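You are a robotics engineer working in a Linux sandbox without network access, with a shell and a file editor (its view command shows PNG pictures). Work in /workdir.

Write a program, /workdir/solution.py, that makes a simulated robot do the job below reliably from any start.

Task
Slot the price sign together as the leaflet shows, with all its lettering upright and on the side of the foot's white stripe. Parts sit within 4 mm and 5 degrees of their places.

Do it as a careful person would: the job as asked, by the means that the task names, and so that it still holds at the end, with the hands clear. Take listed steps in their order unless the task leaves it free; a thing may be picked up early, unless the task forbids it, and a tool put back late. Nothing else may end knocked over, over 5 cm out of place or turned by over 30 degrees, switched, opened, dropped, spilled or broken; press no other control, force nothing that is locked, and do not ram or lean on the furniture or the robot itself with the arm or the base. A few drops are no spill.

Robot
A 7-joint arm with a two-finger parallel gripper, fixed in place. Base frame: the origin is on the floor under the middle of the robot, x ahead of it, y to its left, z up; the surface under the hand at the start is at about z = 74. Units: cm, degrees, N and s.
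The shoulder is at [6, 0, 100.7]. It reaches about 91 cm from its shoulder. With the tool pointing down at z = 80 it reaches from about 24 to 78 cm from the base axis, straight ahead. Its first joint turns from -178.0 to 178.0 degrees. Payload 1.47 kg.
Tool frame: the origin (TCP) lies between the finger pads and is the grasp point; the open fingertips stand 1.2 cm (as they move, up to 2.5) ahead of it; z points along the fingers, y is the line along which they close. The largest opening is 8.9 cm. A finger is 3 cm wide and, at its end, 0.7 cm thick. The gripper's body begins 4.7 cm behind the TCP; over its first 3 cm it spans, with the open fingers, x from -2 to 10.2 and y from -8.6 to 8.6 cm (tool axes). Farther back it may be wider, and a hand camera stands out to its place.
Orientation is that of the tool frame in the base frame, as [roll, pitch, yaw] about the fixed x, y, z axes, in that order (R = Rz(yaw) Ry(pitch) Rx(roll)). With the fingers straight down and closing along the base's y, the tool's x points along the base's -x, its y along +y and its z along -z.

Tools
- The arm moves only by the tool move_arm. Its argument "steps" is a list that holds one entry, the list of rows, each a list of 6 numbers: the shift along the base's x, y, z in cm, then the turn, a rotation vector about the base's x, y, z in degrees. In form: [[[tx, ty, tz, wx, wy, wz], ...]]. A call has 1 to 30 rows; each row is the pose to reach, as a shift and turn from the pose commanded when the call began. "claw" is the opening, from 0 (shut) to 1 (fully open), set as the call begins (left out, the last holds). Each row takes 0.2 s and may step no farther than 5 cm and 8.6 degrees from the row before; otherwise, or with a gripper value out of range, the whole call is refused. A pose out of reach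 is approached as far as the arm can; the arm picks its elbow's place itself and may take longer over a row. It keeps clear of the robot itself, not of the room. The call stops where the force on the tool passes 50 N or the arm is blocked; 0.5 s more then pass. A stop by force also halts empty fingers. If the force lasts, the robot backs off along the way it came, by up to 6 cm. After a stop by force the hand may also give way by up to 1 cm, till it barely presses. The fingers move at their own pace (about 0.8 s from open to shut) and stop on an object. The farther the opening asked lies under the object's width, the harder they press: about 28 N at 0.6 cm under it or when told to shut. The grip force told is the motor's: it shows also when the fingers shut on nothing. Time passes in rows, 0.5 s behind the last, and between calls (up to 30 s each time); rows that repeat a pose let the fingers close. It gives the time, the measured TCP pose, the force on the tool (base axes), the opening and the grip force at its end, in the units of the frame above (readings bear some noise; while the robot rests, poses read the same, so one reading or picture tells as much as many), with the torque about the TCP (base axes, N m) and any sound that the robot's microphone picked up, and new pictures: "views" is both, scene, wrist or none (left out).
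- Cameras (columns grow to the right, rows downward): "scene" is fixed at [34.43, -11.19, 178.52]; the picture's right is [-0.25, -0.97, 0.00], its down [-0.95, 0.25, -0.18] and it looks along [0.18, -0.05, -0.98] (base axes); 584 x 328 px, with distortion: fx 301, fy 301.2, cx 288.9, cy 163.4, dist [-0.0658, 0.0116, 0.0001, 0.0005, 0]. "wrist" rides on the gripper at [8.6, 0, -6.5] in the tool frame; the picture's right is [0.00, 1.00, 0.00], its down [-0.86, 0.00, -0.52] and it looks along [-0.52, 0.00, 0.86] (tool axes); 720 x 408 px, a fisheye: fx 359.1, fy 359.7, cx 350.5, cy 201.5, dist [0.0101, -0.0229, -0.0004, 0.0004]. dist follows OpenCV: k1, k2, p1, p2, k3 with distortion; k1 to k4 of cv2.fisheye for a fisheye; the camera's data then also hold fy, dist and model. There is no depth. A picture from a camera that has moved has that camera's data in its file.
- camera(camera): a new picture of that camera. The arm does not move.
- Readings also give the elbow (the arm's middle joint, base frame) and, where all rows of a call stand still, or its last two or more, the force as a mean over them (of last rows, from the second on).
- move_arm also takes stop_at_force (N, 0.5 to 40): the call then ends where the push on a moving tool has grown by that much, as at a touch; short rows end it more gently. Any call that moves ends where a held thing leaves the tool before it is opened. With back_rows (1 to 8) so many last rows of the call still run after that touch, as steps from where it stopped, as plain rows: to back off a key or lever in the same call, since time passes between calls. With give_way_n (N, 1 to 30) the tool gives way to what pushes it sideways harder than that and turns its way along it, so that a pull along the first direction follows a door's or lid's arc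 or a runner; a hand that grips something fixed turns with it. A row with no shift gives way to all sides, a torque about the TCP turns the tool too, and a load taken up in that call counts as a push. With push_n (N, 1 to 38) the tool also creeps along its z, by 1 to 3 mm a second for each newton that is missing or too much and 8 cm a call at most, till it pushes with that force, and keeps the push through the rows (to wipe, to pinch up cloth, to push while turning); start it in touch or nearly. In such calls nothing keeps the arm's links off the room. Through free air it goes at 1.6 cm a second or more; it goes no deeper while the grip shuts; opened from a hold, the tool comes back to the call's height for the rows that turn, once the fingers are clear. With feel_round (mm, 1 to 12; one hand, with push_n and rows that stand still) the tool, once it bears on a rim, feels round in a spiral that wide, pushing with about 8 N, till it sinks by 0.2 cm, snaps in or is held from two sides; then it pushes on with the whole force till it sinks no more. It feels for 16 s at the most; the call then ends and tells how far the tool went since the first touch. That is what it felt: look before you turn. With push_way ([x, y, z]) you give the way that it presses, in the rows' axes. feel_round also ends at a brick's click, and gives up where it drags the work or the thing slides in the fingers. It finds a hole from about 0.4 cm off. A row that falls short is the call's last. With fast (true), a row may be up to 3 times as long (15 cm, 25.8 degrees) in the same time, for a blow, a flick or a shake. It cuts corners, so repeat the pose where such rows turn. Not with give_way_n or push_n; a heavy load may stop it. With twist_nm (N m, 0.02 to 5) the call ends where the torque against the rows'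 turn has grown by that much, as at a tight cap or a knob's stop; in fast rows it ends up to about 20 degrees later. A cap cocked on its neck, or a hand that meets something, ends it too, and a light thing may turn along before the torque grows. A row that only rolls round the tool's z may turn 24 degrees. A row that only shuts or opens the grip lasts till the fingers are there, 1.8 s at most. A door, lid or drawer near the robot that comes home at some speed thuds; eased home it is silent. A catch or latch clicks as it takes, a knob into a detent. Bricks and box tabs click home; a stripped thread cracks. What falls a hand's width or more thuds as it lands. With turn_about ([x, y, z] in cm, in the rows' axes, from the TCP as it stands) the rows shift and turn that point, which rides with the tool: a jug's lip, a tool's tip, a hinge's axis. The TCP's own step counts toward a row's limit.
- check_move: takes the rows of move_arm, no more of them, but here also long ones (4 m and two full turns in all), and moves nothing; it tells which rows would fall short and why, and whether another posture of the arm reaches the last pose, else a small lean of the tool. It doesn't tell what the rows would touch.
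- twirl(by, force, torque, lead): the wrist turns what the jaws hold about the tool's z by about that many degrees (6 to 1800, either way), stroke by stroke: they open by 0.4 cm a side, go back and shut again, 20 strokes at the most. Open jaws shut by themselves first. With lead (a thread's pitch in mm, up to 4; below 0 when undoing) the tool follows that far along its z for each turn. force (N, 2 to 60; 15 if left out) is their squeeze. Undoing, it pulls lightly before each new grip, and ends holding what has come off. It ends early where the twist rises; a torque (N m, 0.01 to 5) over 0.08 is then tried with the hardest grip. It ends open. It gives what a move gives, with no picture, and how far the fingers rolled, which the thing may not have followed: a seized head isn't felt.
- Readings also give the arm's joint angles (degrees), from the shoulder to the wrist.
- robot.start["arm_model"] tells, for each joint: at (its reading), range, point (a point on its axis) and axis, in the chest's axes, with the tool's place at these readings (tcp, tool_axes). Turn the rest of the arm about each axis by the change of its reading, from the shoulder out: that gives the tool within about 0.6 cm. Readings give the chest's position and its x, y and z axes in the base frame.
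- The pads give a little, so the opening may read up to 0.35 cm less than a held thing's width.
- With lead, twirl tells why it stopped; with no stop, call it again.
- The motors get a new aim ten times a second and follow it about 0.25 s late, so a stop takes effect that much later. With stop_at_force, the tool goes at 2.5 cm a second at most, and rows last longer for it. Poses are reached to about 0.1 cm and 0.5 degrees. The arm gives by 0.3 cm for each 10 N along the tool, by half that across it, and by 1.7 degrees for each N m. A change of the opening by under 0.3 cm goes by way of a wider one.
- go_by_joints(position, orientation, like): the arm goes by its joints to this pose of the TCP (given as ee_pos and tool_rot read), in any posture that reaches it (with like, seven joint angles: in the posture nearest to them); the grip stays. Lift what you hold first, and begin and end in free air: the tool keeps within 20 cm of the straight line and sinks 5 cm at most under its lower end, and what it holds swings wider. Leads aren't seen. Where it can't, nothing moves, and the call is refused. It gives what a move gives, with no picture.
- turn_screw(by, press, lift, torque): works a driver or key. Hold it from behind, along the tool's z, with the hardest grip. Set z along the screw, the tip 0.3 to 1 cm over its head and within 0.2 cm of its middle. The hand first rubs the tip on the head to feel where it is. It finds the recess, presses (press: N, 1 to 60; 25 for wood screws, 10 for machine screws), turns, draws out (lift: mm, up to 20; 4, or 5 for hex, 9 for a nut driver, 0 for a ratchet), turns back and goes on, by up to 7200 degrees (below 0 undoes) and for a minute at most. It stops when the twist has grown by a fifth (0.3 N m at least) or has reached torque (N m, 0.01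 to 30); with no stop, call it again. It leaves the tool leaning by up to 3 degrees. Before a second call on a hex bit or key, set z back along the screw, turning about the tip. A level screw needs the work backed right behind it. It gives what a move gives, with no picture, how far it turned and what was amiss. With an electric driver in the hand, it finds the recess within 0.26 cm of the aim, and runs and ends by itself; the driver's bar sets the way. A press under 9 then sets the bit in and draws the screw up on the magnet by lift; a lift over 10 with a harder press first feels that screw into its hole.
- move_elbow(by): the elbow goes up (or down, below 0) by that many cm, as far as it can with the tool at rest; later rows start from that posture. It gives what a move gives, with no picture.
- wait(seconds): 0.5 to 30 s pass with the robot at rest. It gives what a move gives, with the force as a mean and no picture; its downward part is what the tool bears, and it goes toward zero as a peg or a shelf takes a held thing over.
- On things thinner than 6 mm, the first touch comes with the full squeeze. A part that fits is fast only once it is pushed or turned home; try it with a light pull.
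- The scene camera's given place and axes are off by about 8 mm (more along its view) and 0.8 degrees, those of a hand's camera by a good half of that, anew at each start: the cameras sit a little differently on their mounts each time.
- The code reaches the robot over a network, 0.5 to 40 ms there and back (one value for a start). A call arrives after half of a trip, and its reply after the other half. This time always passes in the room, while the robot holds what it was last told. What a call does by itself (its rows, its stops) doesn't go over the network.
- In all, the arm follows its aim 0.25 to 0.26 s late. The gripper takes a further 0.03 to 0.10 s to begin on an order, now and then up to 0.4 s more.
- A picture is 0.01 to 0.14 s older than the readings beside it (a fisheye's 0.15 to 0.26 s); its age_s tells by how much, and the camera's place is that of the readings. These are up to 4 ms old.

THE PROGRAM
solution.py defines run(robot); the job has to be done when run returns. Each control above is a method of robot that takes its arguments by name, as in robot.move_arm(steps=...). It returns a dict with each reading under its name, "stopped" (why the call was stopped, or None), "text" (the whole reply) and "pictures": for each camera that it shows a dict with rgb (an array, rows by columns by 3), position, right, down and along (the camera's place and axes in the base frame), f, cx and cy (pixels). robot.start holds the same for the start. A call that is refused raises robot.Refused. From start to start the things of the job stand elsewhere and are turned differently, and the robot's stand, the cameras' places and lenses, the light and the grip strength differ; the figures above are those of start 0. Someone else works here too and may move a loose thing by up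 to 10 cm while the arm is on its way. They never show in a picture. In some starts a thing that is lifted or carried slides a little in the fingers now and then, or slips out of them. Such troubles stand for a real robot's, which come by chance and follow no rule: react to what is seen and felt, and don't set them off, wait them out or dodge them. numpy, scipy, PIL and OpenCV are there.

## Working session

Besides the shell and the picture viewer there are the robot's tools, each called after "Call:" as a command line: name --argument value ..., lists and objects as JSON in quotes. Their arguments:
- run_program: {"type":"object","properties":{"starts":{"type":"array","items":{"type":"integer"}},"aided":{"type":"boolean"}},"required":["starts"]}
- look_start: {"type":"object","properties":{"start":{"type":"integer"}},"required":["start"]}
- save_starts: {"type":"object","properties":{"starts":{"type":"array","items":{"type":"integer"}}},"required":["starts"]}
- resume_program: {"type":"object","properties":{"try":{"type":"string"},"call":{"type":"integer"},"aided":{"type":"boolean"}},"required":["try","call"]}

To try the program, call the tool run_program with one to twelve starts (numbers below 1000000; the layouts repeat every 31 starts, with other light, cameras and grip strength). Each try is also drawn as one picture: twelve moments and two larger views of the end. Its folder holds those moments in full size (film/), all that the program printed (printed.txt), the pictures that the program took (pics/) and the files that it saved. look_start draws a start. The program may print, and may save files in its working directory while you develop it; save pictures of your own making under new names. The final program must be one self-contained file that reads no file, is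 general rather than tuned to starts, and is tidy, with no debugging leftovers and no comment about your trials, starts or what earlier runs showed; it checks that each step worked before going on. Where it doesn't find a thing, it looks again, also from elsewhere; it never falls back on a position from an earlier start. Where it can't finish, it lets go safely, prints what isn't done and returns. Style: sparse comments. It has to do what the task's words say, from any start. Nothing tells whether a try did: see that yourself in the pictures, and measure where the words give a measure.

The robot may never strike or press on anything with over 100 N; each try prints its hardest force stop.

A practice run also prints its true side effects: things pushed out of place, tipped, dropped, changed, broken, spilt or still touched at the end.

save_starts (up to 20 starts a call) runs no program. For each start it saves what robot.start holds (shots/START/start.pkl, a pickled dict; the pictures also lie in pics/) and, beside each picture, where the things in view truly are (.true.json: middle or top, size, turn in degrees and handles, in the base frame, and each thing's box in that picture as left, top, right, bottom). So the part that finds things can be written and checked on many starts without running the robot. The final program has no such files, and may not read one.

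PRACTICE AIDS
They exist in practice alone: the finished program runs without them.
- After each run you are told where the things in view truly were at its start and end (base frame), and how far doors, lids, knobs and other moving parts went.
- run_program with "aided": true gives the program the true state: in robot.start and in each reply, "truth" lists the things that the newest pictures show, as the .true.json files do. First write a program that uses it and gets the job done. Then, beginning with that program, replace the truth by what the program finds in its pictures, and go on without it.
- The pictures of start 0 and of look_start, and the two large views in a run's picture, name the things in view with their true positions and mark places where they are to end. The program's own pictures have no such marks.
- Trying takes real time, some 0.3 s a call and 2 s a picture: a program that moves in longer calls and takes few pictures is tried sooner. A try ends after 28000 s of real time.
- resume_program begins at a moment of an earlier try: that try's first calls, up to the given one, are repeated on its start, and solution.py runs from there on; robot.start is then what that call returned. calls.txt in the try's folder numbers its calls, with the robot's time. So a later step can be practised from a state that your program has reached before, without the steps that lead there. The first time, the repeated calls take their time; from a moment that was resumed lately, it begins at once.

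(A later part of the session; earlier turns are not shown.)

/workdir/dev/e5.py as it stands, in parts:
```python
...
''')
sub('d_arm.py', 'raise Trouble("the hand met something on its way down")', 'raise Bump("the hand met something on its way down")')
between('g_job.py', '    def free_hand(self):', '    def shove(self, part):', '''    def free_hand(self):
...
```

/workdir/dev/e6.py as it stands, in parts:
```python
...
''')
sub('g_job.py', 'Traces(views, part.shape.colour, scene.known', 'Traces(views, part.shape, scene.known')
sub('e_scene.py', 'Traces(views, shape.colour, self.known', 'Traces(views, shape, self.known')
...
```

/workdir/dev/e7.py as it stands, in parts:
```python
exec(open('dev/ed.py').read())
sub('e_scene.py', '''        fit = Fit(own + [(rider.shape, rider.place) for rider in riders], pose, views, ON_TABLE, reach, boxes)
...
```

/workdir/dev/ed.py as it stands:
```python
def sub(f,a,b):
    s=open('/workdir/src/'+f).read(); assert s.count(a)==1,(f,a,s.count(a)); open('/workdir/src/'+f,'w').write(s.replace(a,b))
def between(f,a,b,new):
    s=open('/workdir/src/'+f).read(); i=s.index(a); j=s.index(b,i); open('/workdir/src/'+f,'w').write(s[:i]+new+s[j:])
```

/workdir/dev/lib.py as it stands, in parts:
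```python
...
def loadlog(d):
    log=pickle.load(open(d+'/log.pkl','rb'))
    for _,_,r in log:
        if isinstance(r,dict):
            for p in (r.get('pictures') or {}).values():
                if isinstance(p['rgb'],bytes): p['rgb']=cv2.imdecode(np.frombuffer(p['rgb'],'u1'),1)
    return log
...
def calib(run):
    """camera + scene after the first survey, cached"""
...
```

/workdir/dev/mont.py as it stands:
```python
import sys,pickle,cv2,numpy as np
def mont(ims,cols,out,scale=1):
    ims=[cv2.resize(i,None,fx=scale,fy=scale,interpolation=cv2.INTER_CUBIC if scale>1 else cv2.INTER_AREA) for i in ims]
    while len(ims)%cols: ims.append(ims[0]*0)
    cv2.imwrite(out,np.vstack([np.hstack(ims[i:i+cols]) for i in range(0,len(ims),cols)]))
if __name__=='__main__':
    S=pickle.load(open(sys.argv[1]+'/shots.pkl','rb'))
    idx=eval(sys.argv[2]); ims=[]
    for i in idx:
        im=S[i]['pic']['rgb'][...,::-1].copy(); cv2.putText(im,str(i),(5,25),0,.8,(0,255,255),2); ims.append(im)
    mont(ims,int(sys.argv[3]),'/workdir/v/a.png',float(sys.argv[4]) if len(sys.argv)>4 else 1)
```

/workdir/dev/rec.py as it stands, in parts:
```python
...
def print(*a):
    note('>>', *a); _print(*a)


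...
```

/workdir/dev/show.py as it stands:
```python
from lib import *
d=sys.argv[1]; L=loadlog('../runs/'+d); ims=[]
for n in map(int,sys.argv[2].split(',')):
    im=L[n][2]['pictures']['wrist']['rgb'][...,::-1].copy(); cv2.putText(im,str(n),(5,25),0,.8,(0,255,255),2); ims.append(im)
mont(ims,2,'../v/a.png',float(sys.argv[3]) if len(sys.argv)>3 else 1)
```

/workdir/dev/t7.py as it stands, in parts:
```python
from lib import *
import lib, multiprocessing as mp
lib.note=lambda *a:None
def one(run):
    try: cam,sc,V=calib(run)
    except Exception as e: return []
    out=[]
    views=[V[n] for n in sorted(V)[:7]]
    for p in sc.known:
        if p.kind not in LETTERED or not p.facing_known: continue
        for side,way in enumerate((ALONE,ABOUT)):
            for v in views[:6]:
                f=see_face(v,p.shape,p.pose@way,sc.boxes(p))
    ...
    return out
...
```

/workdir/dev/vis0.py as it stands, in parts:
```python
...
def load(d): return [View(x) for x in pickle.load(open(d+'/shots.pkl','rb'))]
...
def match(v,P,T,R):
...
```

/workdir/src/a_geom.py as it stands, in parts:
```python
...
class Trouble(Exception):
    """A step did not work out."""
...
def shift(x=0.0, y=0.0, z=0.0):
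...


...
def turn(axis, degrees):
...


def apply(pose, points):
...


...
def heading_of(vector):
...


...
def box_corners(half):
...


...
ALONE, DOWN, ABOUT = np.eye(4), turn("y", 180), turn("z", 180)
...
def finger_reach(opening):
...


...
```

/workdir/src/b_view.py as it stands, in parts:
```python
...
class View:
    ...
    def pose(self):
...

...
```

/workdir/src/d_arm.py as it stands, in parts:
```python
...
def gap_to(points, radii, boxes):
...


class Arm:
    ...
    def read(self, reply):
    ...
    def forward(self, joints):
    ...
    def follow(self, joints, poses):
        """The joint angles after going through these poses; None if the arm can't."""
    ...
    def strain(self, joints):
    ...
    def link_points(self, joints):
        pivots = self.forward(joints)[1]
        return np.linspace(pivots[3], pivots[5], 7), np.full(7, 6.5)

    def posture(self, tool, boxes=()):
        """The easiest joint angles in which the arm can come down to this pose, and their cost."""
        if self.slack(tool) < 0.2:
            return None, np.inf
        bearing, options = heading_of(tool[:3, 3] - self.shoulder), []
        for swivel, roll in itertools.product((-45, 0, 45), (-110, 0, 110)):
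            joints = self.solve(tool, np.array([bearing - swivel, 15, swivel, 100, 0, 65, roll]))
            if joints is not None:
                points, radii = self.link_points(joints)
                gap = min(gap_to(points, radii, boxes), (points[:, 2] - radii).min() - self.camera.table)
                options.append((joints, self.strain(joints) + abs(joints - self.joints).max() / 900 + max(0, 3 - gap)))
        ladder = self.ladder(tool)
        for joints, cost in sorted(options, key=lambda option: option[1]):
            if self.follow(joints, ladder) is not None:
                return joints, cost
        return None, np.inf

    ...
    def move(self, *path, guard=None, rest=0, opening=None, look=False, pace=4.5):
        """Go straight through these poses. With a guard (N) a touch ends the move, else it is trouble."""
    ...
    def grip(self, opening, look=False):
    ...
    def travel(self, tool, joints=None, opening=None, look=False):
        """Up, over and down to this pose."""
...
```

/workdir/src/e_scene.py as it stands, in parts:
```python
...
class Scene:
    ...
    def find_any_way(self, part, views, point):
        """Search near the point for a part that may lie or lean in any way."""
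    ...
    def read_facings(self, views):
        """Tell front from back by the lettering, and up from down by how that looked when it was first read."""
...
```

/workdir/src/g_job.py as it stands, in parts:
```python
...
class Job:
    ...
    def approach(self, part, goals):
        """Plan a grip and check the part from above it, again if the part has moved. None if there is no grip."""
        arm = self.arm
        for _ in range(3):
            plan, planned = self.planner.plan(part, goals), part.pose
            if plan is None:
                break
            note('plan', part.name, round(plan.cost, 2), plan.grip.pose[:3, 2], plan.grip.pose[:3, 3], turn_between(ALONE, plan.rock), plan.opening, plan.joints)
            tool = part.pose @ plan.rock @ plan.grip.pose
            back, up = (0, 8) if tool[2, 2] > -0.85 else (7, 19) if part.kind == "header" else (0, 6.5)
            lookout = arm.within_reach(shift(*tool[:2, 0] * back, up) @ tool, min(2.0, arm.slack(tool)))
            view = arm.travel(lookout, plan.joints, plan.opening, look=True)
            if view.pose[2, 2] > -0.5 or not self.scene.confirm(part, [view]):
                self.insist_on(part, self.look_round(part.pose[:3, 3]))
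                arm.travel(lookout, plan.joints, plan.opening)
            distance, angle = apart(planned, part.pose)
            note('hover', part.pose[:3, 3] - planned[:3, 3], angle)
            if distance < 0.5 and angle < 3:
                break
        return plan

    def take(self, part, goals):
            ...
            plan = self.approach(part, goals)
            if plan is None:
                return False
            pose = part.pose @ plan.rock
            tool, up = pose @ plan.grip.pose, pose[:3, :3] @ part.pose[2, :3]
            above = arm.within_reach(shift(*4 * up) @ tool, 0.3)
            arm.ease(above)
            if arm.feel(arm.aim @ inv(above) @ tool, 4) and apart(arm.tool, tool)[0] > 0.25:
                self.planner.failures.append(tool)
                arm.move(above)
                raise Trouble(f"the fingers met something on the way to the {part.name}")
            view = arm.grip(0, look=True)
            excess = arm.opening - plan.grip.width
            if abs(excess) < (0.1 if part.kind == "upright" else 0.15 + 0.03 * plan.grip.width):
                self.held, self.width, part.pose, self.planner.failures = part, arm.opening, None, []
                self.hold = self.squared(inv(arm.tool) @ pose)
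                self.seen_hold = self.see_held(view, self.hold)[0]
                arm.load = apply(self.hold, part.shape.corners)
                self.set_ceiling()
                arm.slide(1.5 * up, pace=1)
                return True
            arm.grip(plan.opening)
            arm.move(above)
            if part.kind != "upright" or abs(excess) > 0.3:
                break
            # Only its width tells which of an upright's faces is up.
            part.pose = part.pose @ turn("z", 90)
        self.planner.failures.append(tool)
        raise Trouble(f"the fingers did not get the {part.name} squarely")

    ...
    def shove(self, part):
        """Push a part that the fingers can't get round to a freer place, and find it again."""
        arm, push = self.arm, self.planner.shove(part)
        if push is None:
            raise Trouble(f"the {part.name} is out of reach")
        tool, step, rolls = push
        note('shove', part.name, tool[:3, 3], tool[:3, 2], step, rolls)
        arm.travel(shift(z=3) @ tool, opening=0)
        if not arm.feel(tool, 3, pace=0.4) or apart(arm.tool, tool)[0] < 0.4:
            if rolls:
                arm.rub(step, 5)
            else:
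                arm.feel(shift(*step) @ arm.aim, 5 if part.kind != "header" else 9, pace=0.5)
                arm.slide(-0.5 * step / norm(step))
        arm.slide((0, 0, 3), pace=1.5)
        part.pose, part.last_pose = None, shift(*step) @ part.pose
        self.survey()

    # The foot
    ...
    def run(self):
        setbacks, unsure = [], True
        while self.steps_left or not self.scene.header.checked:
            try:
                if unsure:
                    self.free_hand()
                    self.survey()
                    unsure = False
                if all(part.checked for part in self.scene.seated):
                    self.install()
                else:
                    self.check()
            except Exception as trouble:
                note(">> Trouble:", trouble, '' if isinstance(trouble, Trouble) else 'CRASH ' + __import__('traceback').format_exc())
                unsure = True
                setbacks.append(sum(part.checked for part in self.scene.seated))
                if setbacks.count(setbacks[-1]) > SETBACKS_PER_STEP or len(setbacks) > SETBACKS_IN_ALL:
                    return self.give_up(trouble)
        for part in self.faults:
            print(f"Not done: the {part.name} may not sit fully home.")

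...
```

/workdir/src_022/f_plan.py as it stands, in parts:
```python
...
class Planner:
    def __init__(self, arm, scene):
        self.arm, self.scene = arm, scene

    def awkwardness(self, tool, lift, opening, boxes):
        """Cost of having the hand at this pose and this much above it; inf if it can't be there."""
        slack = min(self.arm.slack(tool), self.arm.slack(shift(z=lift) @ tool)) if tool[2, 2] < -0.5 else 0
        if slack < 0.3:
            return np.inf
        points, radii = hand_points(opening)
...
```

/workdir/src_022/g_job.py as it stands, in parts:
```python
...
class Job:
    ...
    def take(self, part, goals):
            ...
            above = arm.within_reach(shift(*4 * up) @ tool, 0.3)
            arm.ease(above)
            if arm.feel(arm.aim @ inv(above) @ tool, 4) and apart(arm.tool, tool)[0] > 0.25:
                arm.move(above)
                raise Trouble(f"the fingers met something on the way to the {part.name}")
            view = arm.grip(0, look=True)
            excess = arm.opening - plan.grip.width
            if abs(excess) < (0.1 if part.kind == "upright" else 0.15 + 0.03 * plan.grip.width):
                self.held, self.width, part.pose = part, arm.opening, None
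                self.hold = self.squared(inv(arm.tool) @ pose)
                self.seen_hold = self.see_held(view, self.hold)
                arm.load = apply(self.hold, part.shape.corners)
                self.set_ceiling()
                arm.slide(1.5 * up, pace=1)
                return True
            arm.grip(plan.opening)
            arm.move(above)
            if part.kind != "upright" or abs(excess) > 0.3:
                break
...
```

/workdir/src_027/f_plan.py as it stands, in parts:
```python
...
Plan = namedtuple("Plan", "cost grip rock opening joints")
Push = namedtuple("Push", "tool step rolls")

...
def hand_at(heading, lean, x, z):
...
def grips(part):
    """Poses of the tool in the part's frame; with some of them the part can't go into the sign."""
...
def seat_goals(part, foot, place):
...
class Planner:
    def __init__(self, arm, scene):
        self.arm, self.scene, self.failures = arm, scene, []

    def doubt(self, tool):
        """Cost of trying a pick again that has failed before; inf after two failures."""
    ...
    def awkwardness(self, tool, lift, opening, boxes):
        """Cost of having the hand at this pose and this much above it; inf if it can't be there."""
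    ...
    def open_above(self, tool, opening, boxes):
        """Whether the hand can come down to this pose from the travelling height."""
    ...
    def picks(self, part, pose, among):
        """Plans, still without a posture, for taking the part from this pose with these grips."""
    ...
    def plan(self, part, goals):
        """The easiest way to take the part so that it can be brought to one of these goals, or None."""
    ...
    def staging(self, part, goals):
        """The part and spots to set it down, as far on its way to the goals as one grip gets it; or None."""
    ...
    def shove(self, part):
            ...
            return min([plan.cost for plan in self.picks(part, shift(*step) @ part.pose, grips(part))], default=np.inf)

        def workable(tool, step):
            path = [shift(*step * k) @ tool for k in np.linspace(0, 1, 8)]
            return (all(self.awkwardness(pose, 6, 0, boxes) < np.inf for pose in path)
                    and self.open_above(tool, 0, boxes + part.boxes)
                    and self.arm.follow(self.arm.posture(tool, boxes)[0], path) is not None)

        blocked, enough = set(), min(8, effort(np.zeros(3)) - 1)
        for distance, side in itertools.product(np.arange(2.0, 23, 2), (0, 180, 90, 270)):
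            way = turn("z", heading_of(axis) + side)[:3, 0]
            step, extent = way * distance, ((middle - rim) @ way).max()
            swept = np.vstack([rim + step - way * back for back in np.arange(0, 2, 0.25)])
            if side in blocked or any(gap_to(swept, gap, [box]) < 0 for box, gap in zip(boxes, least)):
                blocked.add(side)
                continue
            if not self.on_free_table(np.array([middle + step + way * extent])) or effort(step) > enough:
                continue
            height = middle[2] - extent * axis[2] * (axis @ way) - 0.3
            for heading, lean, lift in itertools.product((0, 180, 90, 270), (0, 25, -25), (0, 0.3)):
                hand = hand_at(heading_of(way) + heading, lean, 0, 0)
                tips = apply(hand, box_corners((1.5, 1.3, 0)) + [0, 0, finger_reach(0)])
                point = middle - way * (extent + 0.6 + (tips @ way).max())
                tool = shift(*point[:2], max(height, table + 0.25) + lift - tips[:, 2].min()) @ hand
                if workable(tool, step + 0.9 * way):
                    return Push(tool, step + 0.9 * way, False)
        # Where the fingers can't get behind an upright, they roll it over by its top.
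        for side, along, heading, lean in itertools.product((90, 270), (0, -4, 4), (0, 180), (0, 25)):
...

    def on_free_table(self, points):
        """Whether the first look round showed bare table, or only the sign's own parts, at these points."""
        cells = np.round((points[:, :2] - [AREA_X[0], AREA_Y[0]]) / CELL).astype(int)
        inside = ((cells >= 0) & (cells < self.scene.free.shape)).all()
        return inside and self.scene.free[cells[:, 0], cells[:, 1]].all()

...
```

```bash
cd /workdir; sed -n 395,470p runs/028_start43/trace.txt | cut -c1-210; sed -n 186,212p runs/028_start40/trace.txt | cut -c1-210 | grep -v "#"
```

```text
mount [ 0.09 -0.47 -0.05] [-0.2   0.07 -0.27] 74.00347697925852
plan yellow price slat 9.77 [-0.   -0.57 -0.82] [0.   2.26 0.7 ] [ -0. -42.   0.] 8.8 [  13.98   33.22  -13.19  119.83  105.28   49.21 -144.37]
   #260 709.2 go_b [61.64, 13.12, 97.75] [179.6, -55.0, 57.2] [13, 5, -11, 123, 77, 44, -111] F [-0.6, 0.1, -0.8] w 8.9   
   #261 715.3 move [61.71, 13.32, 84.82] [179.6, -55.0, 57.2] [15, 21, -14, 123, 96, 45, -133] F [-0.29, 0.14, -0.01] w 8.9 PIC  
hover [0.02 0.   0.  ] 0.18441036323637272
   #262 717.4 move [61.68, 13.17, 80.58] [179.6, -55.0, 57.1] [14, 27, -13, 122, 101, 47, -139] F [-0.2, 0.3, -0.1] w 8.9   
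   #263 719.5 move [61.64, 13.26, 76.63] [179.6, -55.0, 57.2] [13, 33, -12, 120, 105, 48, -144] F [0.6, -0.3, 0.5] w 8.9   
   #264 721.2 move [61.59, 13.24, 76.64] [-179.6, -55.1, 56.4] [13, 33, -12, 120, 105, 48, -144] F [-0.13, -0.12, 0.63] w 4.94 PIC  
   #265 722.5 move [61.59, 13.24, 76.64] [-179.6, -55.1, 56.4] [13, 33, -12, 120, 105, 48, -144] F [-0.05, 0.04, 0.15] w 8.83   
   #266 723.4 move [61.67, 13.26, 80.55] [-179.7, -55.1, 56.5] [14, 27, -12, 121, 101, 47, -139] F [-0.2, 0.0, -0.4] w 8.83   
>> Trouble: the fingers did not get the yellow price slat squarely 
   #267 724.9 move [61.64, 13.03, 97.93] [-179.6, -54.9, 56.4] [16, 5, -14, 123, 77, 44, -111] F [-0.6, 0.8, 0.9] w 8.83   
   #268 728.3 go_b [55.94, 13.97, 107.95] [-179.9, -30.8, -0.1] [13, -13, 4, 123, -12, 40, 25] F [0.0, 0.0, -0.3] w 8.83   
   #269 729.4 move [55.94, 13.99, 107.98] [-179.9, -30.8, -0.1] [13, -13, 4, 123, -12, 40, 25] F [0.08, 0.15, 0.19] w 8.83 PIC  
   #270 732.5 go_b [54.04, -33.94, 108.01] [-179.8, -31.0, -0.2] [-32, 3, -9, 103, 26, 51, -54] F [-0.9, 0.6, 0.6] w 8.83   
   #271 734.4 move [53.93, -33.99, 108.0] [-179.8, -31.0, -0.2] [-32, 3, -9, 103, 26, 51, -54] F [-0.25, -0.31, 0.03] w 8.83 PIC  
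   #272 737.4 go_b [55.01, -27.38, 99.58] [-180.0, 0.0, -89.9] [-21, 17, -9, 90, 2, 72, 58] F [0.2, 0.8, 0.2] w 8.83   
   #273 738.5 move [55.01, -27.4, 99.54] [180.0, 0.0, -89.8] [-21, 17, -9, 90, 2, 72, 58] F [0.21, -0.22, 0.02] w 8.83 PIC  
   #274 741.7 go_b [47.0, 2.0, 99.5] [180.0, 0.2, 70.2] [5, -12, -2, 125, 0, 67, -66] F [0.2, 0.1, 0.0] w 8.83   
   #275 742.8 move [47.03, 1.96, 99.52] [-180.0, 0.2, 70.1] [5, -12, -2, 125, 0, 67, -66] F [-0.08, 0.03, -0.06] w 8.83 PIC  
trace of yellow price slat [63.2 15.2 74.5]
   #276 748.9 go_b [69.03, 7.88, 97.45] [179.9, 1.1, -51.5] [11, 35, -7, 66, 5, 78, 56] F [0.1, 0.4, -0.2] w 8.83   
   #277 750.0 move [69.0, 7.99, 97.04] [179.9, 1.1, -51.4] [11, 35, -7, 67, 5, 78, 56] F [-0.04, 0.01, -0.12] w 8.83 PIC  
   #278 753.9 go_b [55.87, 9.36, 97.37] [179.9, 1.2, -141.5] [74, 16, -71, 108, 17, 66, 139] F [-0.8, -0.3, -0.7] w 8.83   
   #279 755.0 move [55.89, 9.4, 96.99] [180.0, 1.2, -141.4] [74, 16, -70, 108, 18, 65, 138] F [-0.17, 0.34, -0.17] w 8.83 PIC  
   #280 758.4 go_b [56.52, 15.84, 98.67] [176.8, 2.1, -5.5] [44, 15, -30, 96, 5, 73, 18] F [0.2, 0.6, 0.0] w 8.83   
   #281 761.5 go_b [57.37, 22.49, 97.38] [-180.0, 1.0, 128.7] [15, 17, 9, 94, -4, 68, -102] F [0.5, -0.2, 0.8] w 8.83   
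   #282 762.6 move [57.48, 22.41, 96.98] [-180.0, 1.0, 128.6] [15, 17, 9, 94, -4, 68, -102] F [-0.17, -0.07, -0.04] w 8.83 PIC  
   #283 764.9 go_b [66.63, 17.93, 98.46] [180.0, -11.1, 38.5] [14, 23, 0, 86, 4, 60, -25] F [0.4, 1.2, 0.1] w 8.83   
   #284 766.0 move [66.64, 17.96, 98.44] [180.0, -11.1, 38.6] [14, 23, 0, 86, 4, 60, -25] F [0.08, 0.26, 0.21] w 8.83 PIC  
any way yellow price slat [63.7  15.35 74.3 ] [ 0.01  1.   -0.01] 0.95 lying 0.96 1
survey [('foot', (array([66.39, -9.74, 75.4 ]), 105)), ('blue nam', (array([ 67.34, -13.37,  79.1 ]), 105)), ('blue pri', (array([64.42, -2.24, 79.1 ]), 105)), ('red name', (array([ 67.34, -13.37,  83.7 ]), 105
mount [ 0.09 -0.47 -0.05] [-0.2   0.07 -0.27] 74.00347697925852
plan yellow price slat 4.94 [ 0.71 -0.71  0.  ] [-0.7  2.5  0. ] [0. 0. 0.] 7.000000000000002 [  30.06   32.39  -18.09  117.57  118.17   26.96 -131.32]
   #285 781.2 go_b [63.12, 14.85, 97.88] [-179.8, -45.0, 38.5] [31, 4, -18, 123, 64, 21, -80] F [0.1, 0.2, -1.0] w 8.83   
   #286 787.3 move [63.26, 14.8, 85.0] [-179.8, -45.0, 38.5] [26, 20, -13, 120, 100, 21, -116] F [-0.19, 0.14, 0.03] w 7.04 PIC  
hover [ 0.02 -0.01  0.  ] 0.024927934812100396
   #287 789.3 move [63.16, 14.92, 80.86] [-179.8, -45.0, 38.4] [26, 26, -13, 119, 110, 22, -125] F [0.1, 0.0, -0.2] w 7.04   
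   #288 791.4 move [63.22, 14.85, 76.97] [-179.8, -45.0, 38.5] [27, 32, -15, 117, 117, 26, -131] F [0.7, 0.2, 0.4] w 7.04   
   #289 793.2 move [63.24, 14.85, 76.98] [-179.8, -45.0, 38.5] [27, 32, -15, 117, 117, 26, -131] F [0.09, 0.07, 0.23] w 4.58 PIC  
held yellow price slat [ 0.1   0.02 -0.05] 94 1.00 1.00 0.98
   #290 794.2 move [63.18, 14.85, 78.41] [-179.8, -45.0, 38.5] [27, 29, -15, 118, 115, 25, -129] F [0.3, 0.7, 0.3] w 4.58   
   #291 797.0 move [63.22, 14.95, 99.06] [-179.9, -45.0, 38.5] [31, 3, -18, 123, 60, 21, -76] F [-0.4, -1.3, 0.4] w 0.01  stopped in row 6: the held thing left the tool; the commande 
>> Trouble: the arm was stopped: stopped in row 6: the held thing left the tool; the commanded pose is now the measured one 
   #292 797.9 move [63.22, 14.95, 99.03] [-179.9, -45.0, 38.5] [31, 3, -18, 123, 60, 21, -76] F [0.09, 0.13, 0.23] w 0.01 PIC  
   #293 800.6 go_b [55.98, 13.98, 108.0] [179.8, -31.0, 0.0] [13, -13, 4, 123, -13, 40, 26] F [-0.6, 0.4, 0.7] w 0.01   
   #294 802.5 move [55.97, 13.98, 108.03] [179.8, -31.1, 0.0] [13, -13, 4, 123, -13, 40, 26] F [0.22, -0.14, -0.22] w 8.88 PIC  
   #295 805.6 go_b [53.97, -33.97, 108.0] [-180.0, -30.8, -0.1] [-29, 3, -12, 103, 26, 52, -54] F [-0.4, -0.1, 0.5] w 8.88   
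   #296 807.5 move [53.98, -34.01, 108.01] [-180.0, -30.8, 0.0] [-29, 3, -12, 103, 26, 52, -54] F [-0.13, -0.13, 0.04] w 8.88 PIC  
   #297 810.5 go_b [54.97, -27.39, 99.49] [-179.8, -0.2, -89.7] [-22, 16, -7, 91, 2, 71, 59] F [0.5, -0.1, 0.3] w 8.88   
   #298 811.6 move [54.97, -27.39, 99.5] [-179.8, -0.2, -89.7] [-22, 16, -7, 91, 2, 71, 59] F [-0.21, 0.22, 0.35] w 8.88 PIC  
   #299 814.9 go_b [47.03, 1.99, 99.48] [179.8, 0.0, 69.8] [3, -12, 0, 125, 0, 66, -66] F [-0.5, -0.2, -0.5] w 8.88   
   #300 816.0 move [47.06, 1.95, 99.49] [179.8, -0.1, 69.7] [3, -12, 0, 125, 0, 66, -66] F [0.14, -0.09, -0.04] w 8.88 PIC  
trace of yellow price slat [63.6 14.  74.5]
   #301 822.9 go_b [69.26, 6.62, 97.31] [179.9, 1.1, -52.6] [10, 35, -7, 66, 5, 78, 55] F [0.1, 0.6, -0.1] w 8.88   
   #302 824.0 move [69.24, 6.61, 96.98] [179.9, 1.1, -52.5] [10, 35, -7, 67, 5, 78, 55] F [-0.06, -0.22, -0.26] w 8.88 PIC  
   #303 827.9 go_b [56.23, 8.38, 97.27] [180.0, 1.0, -142.7] [72, 16, -70, 107, 17, 66, 139] F [-0.1, -0.4, 0.2] w 8.88   
   #304 829.0 move [56.21, 8.35, 96.96] [180.0, 1.0, -142.6] [72, 16, -69, 108, 18, 66, 138] F [-0.44, 0.23, -0.03] w 8.88 PIC  
   #305 832.5 go_b [56.96, 14.8, 98.62] [176.7, 2.2, -7.0] [42, 15, -29, 95, 5, 73, 19] F [0.0, 1.1, -0.5] w 8.88   
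   #306 835.6 go_b [57.94, 21.39, 97.27] [-179.7, 1.0, 127.5] [13, 17, 10, 93, -4, 69, -102] F [-0.2, 0.0, -0.1] w 8.88   
   #307 836.7 move [57.93, 21.41, 96.99] [-179.7, 1.1, 127.4] [13, 17, 10, 93, -4, 68, -101] F [0.19, -0.05, -0.15] w 8.88 PIC  
   #308 839.0 go_b [67.11, 16.66, 98.43] [-179.9, -10.8, 37.4] [12, 24, 1, 85, 4, 61, -25] F [0.9, -0.3, -0.4] w 8.88   
   #309 840.1 move [67.09, 16.66, 98.43] [180.0, -10.8, 37.6] [12, 24, 1, 85, 4, 61, -25] F [0.07, -0.17, 0.05] w 8.88 PIC  
any way yellow price slat [64.5  14.17 74.29] [ 0.01  1.   -0.  ] 0.96 lying 0.95 1
survey [('foot', (array([66.4 , -9.74, 75.4 ]), 105)), ('blue nam', (array([ 67.35, -13.37,  79.1 ]), 105)), ('blue pri', (array([64.43, -2.25, 79.1 ]), 105)), ('red name', (array([ 67.35, -13.37,  83.7 ]), 105
mount [ 0.09 -0.47 -0.05] [-0.2   0.07 -0.27] 74.00347697925852
plan yellow price slat 10.5 [-0.   -0.57 -0.82] [0.   2.26 0.7 ] [0. 0. 0.] 8.5 [   4.94   71.3   -20.21   50.1    60.41  102.01 -137.99]
   #310 852.8 go_b [64.65, 13.02, 100.18] [-158.8, -19.9, 67.3] [6, 36, -8, 63, 30, 94, -72] F [-0.2, -0.2, 0.5] w 8.88   
   #311 854.5 go_b [63.12, 13.13, 97.83] [-179.8, -54.9, 119.2] [3, 49, -18, 54, 56, 113, -126] F [0.3, -0.5, -0.2] w 8.88   
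   #312 860.7 move [64.69, 13.58, 84.68] [180.0, -54.9, 119.4] [3, 61, -15, 54, 55, 104, -133] F [0.4, 0.16, -0.4] w 8.45 PIC  
hover [-0.    0.01  0.  ] 0.012829084305360627
   #313 862.8 move [64.78, 13.52, 80.66] [180.0, -54.9, 119.3] [4, 65, -17, 53, 57, 102, -136] F [0.2, -0.1, 0.0] w 8.45   
   #314 864.7 move [66.03, 13.37, 80.1] [176.5, -52.9, 122.5] [3, 67, -16, 49, 56, 101, -136] F [0.0, -0.4, -0.5] w 8.45  stopped in row 1: the arm was blocked (forearm on something  
>> Trouble: the arm was stopped: stopped in row 1: the arm was blocked (forearm on something outside); the commanded pose is now the measured one 
   #315 867.0 move [63.76, 12.82, 98.02] [176.4, -52.8, 122.5] [3, 49, -17, 54, 55, 111, -128] F [0.0, -0.2, 0.5] w 8.86   
   #316 870.8 go_b [56.02, 14.0, 107.93] [-179.9, -31.2, 0.1] [15, -13, 2, 124, -13, 40, 26] F [0.5, 0.0, 0.2] w 8.86   
>> TEST DROP blue name slat end
>> Trouble: the arm was stopped: the held thing left the tool; the commanded pose is now the measured one 
trace of blue name slat [ 60.8  -14.4   75.51]
any way blue name slat [ 60.68 -13.56  75.77] [0.   0.75 0.67] 0.85 lying 0.26 1
read blue name slat 0.9672911 0.4719434
survey [('foot', (array([ 66.22, -18.44,  75.41]), -101)), ('blue nam', (array([ 60.68, -13.56,  75.77]), -101)), ('blue pri', (array([68.49,  5.16, 76.91]), -91)), ('red name', (array([43.57,  5.42, 76.91]), 8
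mount [ 0.07 -0.44  0.74] [-0.56 -0.18 -0.11] 74.00804875656952
>> Trouble: the blue name slat is out of reach 
```

```bash
cd /workdir/dev; (OMP_NUM_THREADS=1 nohup python3 t7.py > t7.txt 2>&1 &); cat > t8.py <<'EOF'
from lib import *
cam,sc,V=calib('028_start43')
L=loadlog('../runs/028_start43')
class R: start=L[0][2]
arm=Arm(R,cam)
sv=[x for x in open('../runs/028_start43/trace.txt').read().split('\n')[440:] if x.startswith('survey')][0]
sv=eval(sv[7:],{'array':np.array})
for p,(n,e) in zip(sc.parts,sv):
    p.place=None; p.last_pose=None
    p.pose=None if e is None else shift(*e[0])@turn('z',e[1])@(p.shape.at_rest if e[0][2]<80 else ALONE)
for n in (312,313,314):
    j=np.array(L[n][2]['joint angles']); P,r=arm.link_points(j); print(n,P[0],P[-1],[(p.name[:7],round(gap_to(P,r,p.boxes),1)) for p in sc.known if gap_to(P,r,p.boxes)<5], arm.forward(j)[1][[4,5,6]])
print(L[314][2]['text'])
EOF
OMP_NUM_THREADS=1 python3 t8.py; ls ../runs/028_start43/film | head -20
```

```text
312 [ 34.16   0.2  110.28] [ 68.28  -4.07 103.14] [('upright', np.float64(4.5))] [[ 68.28  -4.07 103.14]
 [ 68.28  -4.07 103.14]
 [ 70.65   2.91  93.27]]
313 [ 34.8    0.55 108.15] [68.5  -3.85 99.35] [('yellow ', np.float64(3.0)), ('upright', np.float64(2.7)), ('upright', np.float64(1.0))] [[68.5  -3.85 99.35]
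 [68.5  -3.85 99.35]
 [70.74  2.9  89.29]]
314 [ 35.04   0.24 107.17] [68.99 -3.79 99.16] [('yellow ', np.float64(3.0)), ('upright', np.float64(2.4)), ('upright', np.float64(1.0))] [[68.99 -3.79 99.16]
 [68.99 -3.79 99.16]
 [71.67  2.79 89.1 ]]
clock: 864.7
ee_pos: [66.03, 13.37, 80.1]
tool_rot: [176.5, -52.9, 122.5]
force: [0.0, -0.4, -0.5]
wrist_torque: [0.0, -0.01, -0.01]
gripper_width: 8.45
finger_force: 0.1
joint angles: [3.4, 67.7, -16.7, 49.6, 56.5, 101.0, -136.7]
elbow: [34.99, 0.17, 107.05]
joints allow a turn about the tool's z of: [310.0, -40.0]
the forearm leant on something, up to 59 N
chest position: [-0.04, 0.01, 100.7]
chest axes: [[1.0, 0.0, 0.0003], [0.0, 1.0, 0.0], [-0.0003, 0.0, 1.0]]
hardest press of base, trunk or arm so far: 58 N
stops so far: 1
stopped in row 1: the arm was blocked (forearm on something outside); the commanded pose is now the measured one
00_0s.png
01_56s.png
02_89s.png
03_131s.png
04_169s.png
05_239s.png
06_301s.png
07_426s.png
08_548s.png
09_758s.png
10_898s.png
11_1038s.png
```

```bash
cd /workdir; cat > dev/e8.py <<'EOF'
exec(open('dev/ed.py').read())
sub('d_arm.py', '''        return np.linspace(pivots[3], pivots[5], 7), np.full(7, 6.5)
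''', '''        return np.vstack([np.linspace(pivots[3], pivots[5], 9), (pivots[5] + pivots[6]) / 2]), np.r_[np.full(9, 7.5), 6.0]
''')
sub('d_arm.py', '''                options.append((joints, self.strain(joints) + abs(joints - self.joints).max() / 900 + max(0, 3 - gap)))
''', '''                if gap > 0.5:
                    options.append((joints, self.strain(joints) + abs(joints - self.joints).max() / 900 + max(0, 3 - gap)))
''')
sub('f_plan.py', 'Push = namedtuple("Push", "tool step rolls")', 'Push = namedtuple("Push", "tool step joints rolls")')
sub('f_plan.py', '''        self.arm, self.scene, self.failures = arm, scene, []
''', '''        self.arm, self.scene = arm, scene
        self.attempt, self.failures = None, []

    def note_failure(self):
        self.failures += [] if self.attempt is None else [self.attempt]
        self.attempt = None
''')
between('f_plan.py', '        def workable(tool, step):', '        blocked, enough', '''        def push(tool, step, rolls):
            path = [shift(*step * k) @ tool for k in np.linspace(0, 1, 8)]
            if (all(self.awkwardness(pose, 6, 0, boxes) < np.inf for pose in path) and self.doubt(tool) < np.inf
                    and self.open_above(tool, 0, boxes + part.boxes)):
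                joints = self.arm.posture(tool, boxes)[0]
                end = self.arm.follow(joints, path)
                if end is not None and gap_to(*self.arm.link_points(end), boxes) > 0.5:
                    return Push(tool, step, joints, rolls)
            return None

''')
between('f_plan.py', '            for heading, lean, lift in itertools.product((0, 180, 90, 270), (0, 25, -25), (0, 0.3)):', '    def on_free_table', '''            for aside, heading, lean, lift in itertools.product((0, 1, -1), (0, 180, 90, 270), (0, 25, -25), (0, 0.3)):
                hand = hand_at(heading_of(way) + heading, lean, 0, 0)
                tips = apply(hand, box_corners((1.5, 1.3, 0)) + [0, 0, finger_reach(0)])
                point = middle - way * (extent + 0.6 + (tips @ way).max()) + aside * np.cross([0, 0, 1], way)
                tool = shift(*point[:2], max(height, table + 0.25) + lift - tips[:, 2].min()) @ hand
                if found := push(tool, step + 0.9 * way, False):
                    return found
        # Where the fingers can't get behind an upright, they roll it over by its top.
        for side, along, heading, lean in itertools.product((90, 270), (0, -4, 4), (0, 180), (0, 25)):
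            way = turn("z", heading_of(axis) + side)[:3, 0]
            top = shift(*middle + along * axis + 0.45 * way + [0, 0, 1.05])
            tool = top @ hand_at(heading_of(axis) + heading, lean, 0, 0) @ shift(1.5 * (lean > 0), 0, -finger_reach(0))
            if (part.kind == "upright" and gap_to(rim + 1.2 * way, 0, boxes) > 0.5
                    and gap_to(rim + 3 * way, 0, boxes) > 0.5 and (found := push(tool, 3.6 * way, True))):
                return found
        return None

''')
sub('g_job.py', '''        tool, step, rolls = push
''', '''        tool, step, joints, rolls = push
        self.planner.attempt = tool
''')
sub('g_job.py', '''        arm.travel(shift(z=3) @ tool, opening=0)
''', '''        arm.travel(shift(z=3) @ tool, joints, opening=0)
''')
sub('g_job.py', '''        part.pose, part.last_pose = None, shift(*step) @ part.pose
''', '''        part.pose, part.last_pose = None, shift(*step) @ part.pose
        self.planner.note_failure()
''')
sub('g_job.py', '''            tool = part.pose @ plan.rock @ plan.grip.pose
            back, up''', '''            tool = self.planner.attempt = part.pose @ plan.rock @ plan.grip.pose
            back, up''')
sub('g_job.py', '''                self.planner.failures.append(tool)
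                arm.move(above)
''', '''                arm.move(above)
''')
sub('g_job.py', '''                self.held, self.width, part.pose, self.planner.failures = part, arm.opening, None, []
''', '''                self.held, self.width, part.pose = part, arm.opening, None
                self.planner.attempt, self.planner.failures = None, []
''')
sub('g_job.py', '''        self.planner.failures.append(tool)
        raise Trouble(f"the fingers did not get''', '''        raise Trouble(f"the fingers did not get''')
sub('g_job.py', '''                unsure = True
                setbacks.append''', '''                unsure = True
                self.planner.note_failure()
                setbacks.append''')
EOF
python3 dev/e8.py; python3 --version; cd dev; cat > t9.py <<'EOF'
from lib import *
import time
def state(run,line,nseated):
    cam,sc,V=calib(run)
    L=loadlog('../runs/'+run)
    class R: start=L[0][2]
    arm=Arm(R,cam)
    T=open(f'../runs/{run}/trace.txt').read().split('\n')
    sv=[x for x in T[line:] if x.startswith('survey')][0]
    sv=eval(sv[7:],{'array':np.array})
    for p,(n,e) in zip(sc.parts,sv):
        p.place=None; p.last_pose=None
        p.pose=None if e is None else shift(*e[0])@turn('z',e[1])@(p.shape.at_rest if e[0][2]<80 else ALONE)
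    for p in (sc.uprights+sc.slats)[:nseated]: p.place=inv(sc.foot.pose)@p.pose
    return cam,sc,V,arm,Planner(arm,sc)
if __name__=='__main__':
    cam,sc,V,arm,pl=state('028_start40',186,3)
    part=sc.slats[0]; part.pose=None
    calls=[n for n in sorted(V) if 130<n<150]; print(calls)
    import re
    T=open('../runs/028_start40/trace.txt').read().split('\n')
    i=[k for k,l in enumerate(T) if l.startswith('trace of blue name')][0]
    calls=[int(re.match(r'\s*#(\d+)',l)[1]) for l in T[i:i+10] if 'PIC' in l]
    sc.find_any_way(part,[V[n] for n in calls],np.array([60.8,-14.4,75.5])); print(part.pose)
    t=time.time(); print(pl.shove(part),time.time()-t)
    cam,sc,V,arm,pl=state('028_start43',440,8)
    part=sc.slats[5]; part.pose=None
    sc.find_any_way(part,[V[n] for n in (302,304,307,309)],np.array([63.6,14,74.5])); print(part.pose)
    sc.read_facings([V[n] for n in (302,304,307,309)])
    goals=seat_goals(part,sc.foot,shift(7.75,0,1.4+5*2.3))
    t=time.time(); m=pl.staging(part,goals); print(m and pl.plan(*m), time.time()-t)
    t=time.time(); print(pl.shove(part),time.time()-t)
EOF
OMP_NUM_THREADS=1 python3 t9.py
```

```text
Python 3.13.15
[131, 133, 135, 137, 139, 141, 143, 145, 147, 149]
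any way blue name slat [ 60.68 -13.56  75.77] [0.   0.75 0.67] 0.85 lying 0.27 1
[[  0.19  -0.65   0.73  60.68]
 [  0.98   0.13  -0.14 -13.56]
 [  0.     0.75   0.67  75.77]
 [  0.     0.     0.     1.  ]]
None 94.78134727478027
any way yellow price slat [64.49 14.17 74.29] [ 0.01  1.   -0.  ] 0.95 lying 0.95 1
[[ 0.87 -0.    0.49 64.49]
 [ 0.49 -0.   -0.87 14.16]
 [ 0.    1.   -0.   74.4 ]
 [ 0.    0.    0.    1.  ]]
Plan(cost=np.float64(3.2838206737724858), grip=Grip(pose=array([[ 0.71, -0.  ,  0.71, -0.7 ],
       [ 0.71, -0.  , -0.71,  2.5 ],
       [ 0.  ,  1.  ,  0.  ,  0.  ],
       [ 0.  ,  0.  ,  0.  ,  1.  ]]), width=np.float64(4.600000000000002), cost=2.0, seats=False), rock=array([[1., 0., 0., 0.],
       [0., 1., 0., 0.],
       [0., 0., 1., 0.],
       [0., 0., 0., 1.]]), opening=np.float64(7.000000000000002), joints=array([-17.07,  40.87,  24.88, 129.27, -14.32, -27.48, -17.69])) 17.33013367652893
None 4.097858190536499
```

```bash
cd /workdir/dev; cat t7.txt; cat > t10.py <<'EOF'
from t9 import *
cam,sc,V,arm,pl=state('028_start40',186,3)
part=sc.slats[0]; part.pose=None
sc.find_any_way(part,[V[n] for n in (139,141,143,145)],np.array([60.8,-14.4,75.5])); print(part.pose)
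if part.pose is None:
    part.pose=np.array([[0.19,-0.65,0.73,60.68],[0.98,0.13,-0.14,-13.56],[0,0.75,0.67,75.77],[0,0,0,1]]); part.pose[:3,:3]=Rotation.from_matrix(part.pose[:3,:3]).as_matrix()
self=pl
boxes, table, middle = self.scene.boxes(part), self.scene.camera.table, part.pose[:3, 3]
rim, axis = apply(part.pose, part.shape.edges[:, 0]), (part.pose @ part.shape.lengthwise)[:3, 2]
least = [min(0.3, gap_to(rim, 0, [box]) - 0.15) for box in boxes]; print(np.round(least,2))
def effort(step): return min([plan.cost for plan in self.picks(part, shift(*step) @ part.pose, grips(part))], default=np.inf)
for side in (0,180,90,270):
  for distance in (2,6,10,14,18,22):
    way = turn("z", heading_of(axis) + side)[:3, 0]
    step, extent = way * distance, ((middle - rim) @ way).max()
    swept = np.vstack([rim + step - way * back for back in np.arange(0, 2, 0.25)])
    b=[k for k,(box, gap) in enumerate(zip(boxes, least)) if gap_to(swept, gap, [box]) < 0]
    print(side,way,distance,b,self.on_free_table(np.array([middle + step + way * extent])),effort(step))
    if b: break
EOF
OMP_NUM_THREADS=1 python3 t10.py; python3 show.py 028_start40 139,141,143,145 0.9
```

```text
60
any way blue name slat [ 60.69 -13.55  75.78] [-0.01  0.75  0.66] 0.78 lying 0.37 4
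[[  0.19  -0.65   0.74  60.69]
 [  0.98   0.13  -0.14 -13.55]
 [ -0.01   0.75   0.66  75.78]
 [  0.     0.     0.     1.  ]]
[-0.1  0.3  0.3  0.3  0.3  0.3  0.3  0.3  0.3  0.3  0.3  0.3  0.3  0.3  0.3]
0 [0.19 0.98 0.  ] 2 [] True inf
0 [0.19 0.98 0.  ] 6 [] True inf
0 [0.19 0.98 0.  ] 10 [5, 7] True inf
180 [-0.19 -0.98  0.  ] 2 [] True inf
180 [-0.19 -0.98  0.  ] 6 [] True inf
180 [-0.19 -0.98  0.  ] 10 [] True inf
180 [-0.19 -0.98  0.  ] 14 [] True inf
180 [-0.19 -0.98  0.  ] 18 [] True inf
180 [-0.19 -0.98  0.  ] 22 [] True inf
90 [-0.98  0.19  0.  ] 2 [] True inf
90 [-0.98  0.19  0.  ] 6 [] True inf
90 [-0.98  0.19  0.  ] 10 [] True 0.5948149179170241
90 [-0.98  0.19  0.  ] 14 [] True 0.0
90 [-0.98  0.19  0.  ] 18 [] True 0.0
90 [-0.98  0.19  0.  ] 22 [] True 0.0
270 [ 0.98 -0.19  0.  ] 2 [0] True inf
```

View /workdir/v/a.png

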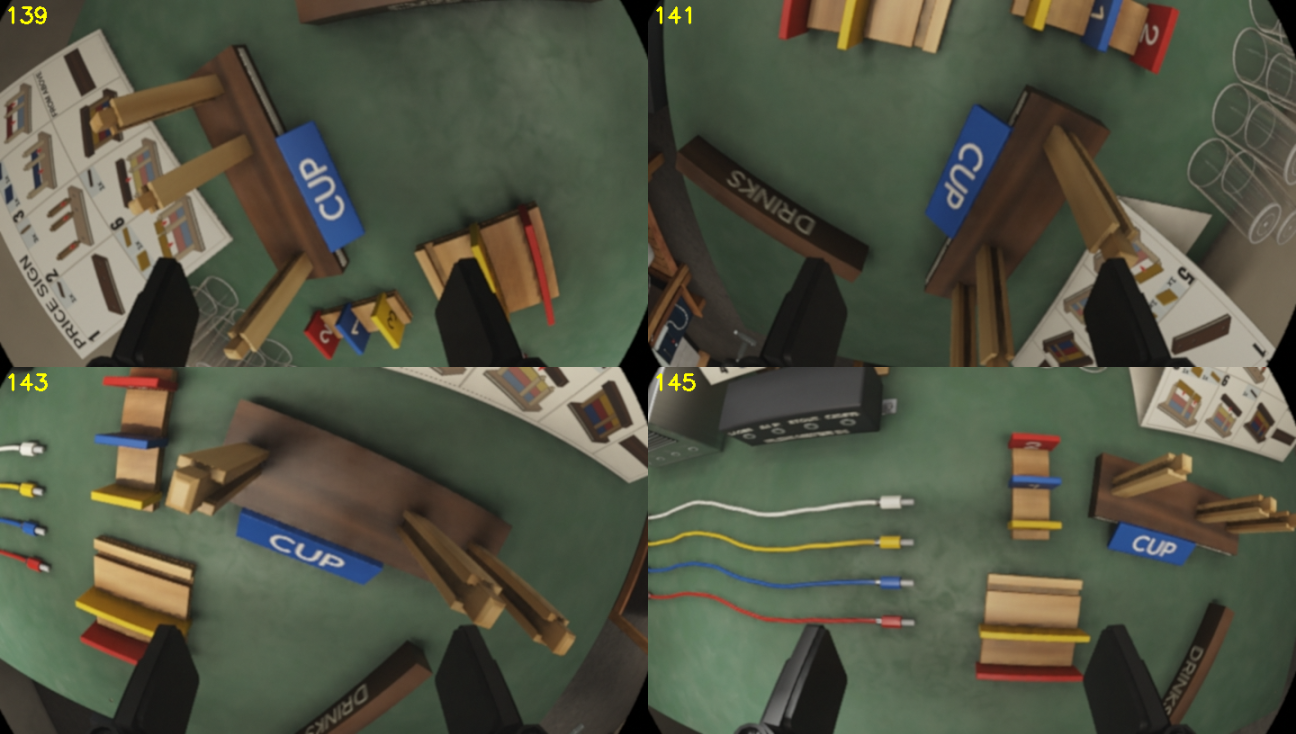

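```bash
cd /workdir; cat > dev/e9.py <<'EOF'
exec(open('dev/ed.py').read())
between('f_plan.py', '            height = middle[2] - extent * axis[2]', '                hand = hand_at(heading_of(way) + heading', '''            low = max(middle[2] - extent * axis[2] * (axis @ way) - 0.3, table + 0.25)
            levels = (low, low + 0.3, max(low, rim[:, 2].max() - 0.55))
            for aside, heading, lean, level in itertools.product((0, 1, -1), (0, 180, 90, 270), (0, 25, -25), levels):
''')
sub('f_plan.py', 'tool = shift(*point[:2], max(height, table + 0.25) + lift - tips[:, 2].min()) @ hand', 'tool = shift(*point[:2], level - tips[:, 2].min()) @ hand')
EOF
python3 dev/e9.py; cd dev; cat >> t10.py <<'EOF'
t=time.time(); print(pl.shove(part),time.time()-t)
EOF
OMP_NUM_THREADS=1 python3 t10.py | tail -5; cat t7.txt; ls ../runs/*/calib.pkl | wc -l
```

```text
270 [ 0.98 -0.19  0.  ] 2 [0] True inf
Push(tool=array([[  0.98,  -0.19,  -0.  ,  64.71],
       [ -0.19,  -0.98,   0.  , -14.33],
       [ -0.  ,   0.  ,  -1.  ,  79.6 ],
       [  0.  ,   0.  ,   0.  ,   1.  ]]), step=array([-8.74,  1.7 ,  0.  ]), joints=array([-13.92,  37.19,   0.21,  93.77,  -0.17,  49.04,  -2.62]), rolls=False) 28.208677768707275
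60
83
89
```

```bash
cd /workdir/dev; sleep 240; cat t7.txt; ls -la faces.pkl; pgrep -f t7.py
```

```text
60
83
-rw-r--r-- 1 agent agent 625175 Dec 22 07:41 faces.pkl
```

```bash
cd /workdir/dev; cat > t11.py <<'EOF'
from lib import *
import collections
R=pickle.load(open('faces.pkl','rb'))
print(collections.Counter(r[0] for r in R))
print(collections.Counter((r[1],r[2]) for r in R))
cam,sc,V=calib('028_start46')
print([(p.name,p.facing_known) for p in sc.known])
EOF
python3 t11.py
```

```text
Counter({'022_start13': 4, '023_start20': 4, '023_start25': 4, '023_start29': 4, '027_start13': 4, '027_start5': 4, '028_start5': 4, '022_start10': 3, '022_start22': 3, '023_start10': 3, '023_start22': 3, '024_start32': 3, '027_start22': 3, '027_start41': 3, '028_start41': 3, '028_start44': 3, '028_start49': 3, '022_start19': 2, '023_start18': 2, '023_start23': 2, '024_start31': 2, '024_start36': 2, '027_start2': 2, '027_start26': 2, '028_start26': 2, '028_start45': 2, '023_start17': 1, '024_start17': 1, '024_start34': 1, '027_start40': 1, '028_start40': 1, '028_start47': 1, '028_start48': 1})
Counter({('header', 0): 27, ('blue price slat', 0): 20, ('yellow price slat', 0): 18, ('red price slat', 0): 11, ('header', 1): 7})
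[('foot', True), ('blue name slat', False), ('blue price slat', False), ('red name slat', False), ('red price slat', False), ('yellow name slat', False), ('yellow price slat', False), ('name slat rest', True), ('price slat rest', True), ('header', False), ('upright', True), ('upright', True), ('upright', True)]
```

```bash
cd /workdir/dev; python3 - <<'EOF'
from lib import *
L=loadlog('../runs/028_start46')
print(L[265][2]['truth'] if 'truth' in L[265][2] else L[265][2].keys())
EOF
```

```text
[{'name': 'sign foot', 'centre': [69.1, -7.0, 75.4], 'size': [29.0, 9.0, 2.8], 'yaw': 88.0, 'tilt': 0, 'foot_top_z': [74.0, 76.8]}, {'name': 'grooved upright', 'centre': [68.7, -18.5, 83.8], 'size': [2.4, 2.2, 17.8], 'yaw': 88.0, 'tilt': 0, 'foot_top_z': [74.9, 92.7]}, {'name': 'grooved upright', 'centre': [69.2, -3.0, 83.8], 'size': [2.4, 2.2, 17.8], 'yaw': 88.0, 'tilt': 0, 'foot_top_z': [74.9, 92.7]}, {'name': 'grooved upright', 'centre': [69.4, 4.5, 83.8], 'size': [2.4, 2.2, 17.8], 'yaw': 89.0, 'tilt': 0, 'foot_top_z': [74.9, 92.7]}, {'name': 'blue name slat', 'centre': [69.0, -10.8, 79.1], 'size': [14.1, 0.8, 4.6], 'yaw': 88.0, 'tilt': 0, 'foot_top_z': [76.8, 81.4]}, {'name': 'red name slat', 'centre': [69.0, -10.7, 83.7], 'size': [14.1, 0.8, 4.6], 'yaw': 88.0, 'tilt': 0, 'foot_top_z': [81.4, 86.0]}, {'name': 'yellow name slat', 'centre': [61.0, -10.4, 76.3], 'size': [14.1, 0.8, 4.6], 'yaw': 86.0, 'tilt': 0, 'foot_top_z': [74.0, 78.6]}, {'name': 'blue price slat', 'centre': [69.4, 0.7, 79.1], 'size': [6.1, 0.8, 4.6], 'yaw': 88.0, 'tilt': 1, 'foot_top_z': [76.8, 81.4]}, {'name': 'red price slat', 'centre': [69.4, 0.8, 83.7], 'size': [6.1, 0.8, 4.6], 'yaw': 88.0, 'tilt': 1, 'foot_top_z': [81.4, 86.0]}, {'name': 'yellow price slat', 'centre': [69.8, 13.8, 76.9], 'size': [6.1, 0.8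, 4.6], 'yaw': -90.0, 'tilt': 0, 'foot_top_z': [74.6, 79.2]}, {'name': 'header rail', 'centre': [49.9, -6.9, 76.2], 'size': [28.0, 3.0, 4.5], 'yaw': 119.0, 'tilt': 0, 'foot_top_z': [74.0, 78.5]}, {'name': 'name slat rest', 'centre': [56.9, 20.4, 74.8], 'size': [12.9, 14.4, 1.6], 'yaw': -86.0, 'tilt': 0, 'foot_top_z': [74.0, 75.6]}, {'name': 'price slat rest', 'centre': [75.3, 13.8, 74.8], 'size': [4.9, 14.4, 1.6], 'yaw': -90.0, 'tilt': 0, 'foot_top_z': [74.0, 75.6]}, {'name': 'price sign leaflet', 'centre': [92.1, -24.4, 87.3], 'size': [42.0, 19.3, 26.5], 'yaw': -91.0, 'tilt': 0, 'foot_top_z': [74.0, 100.5]}]
```

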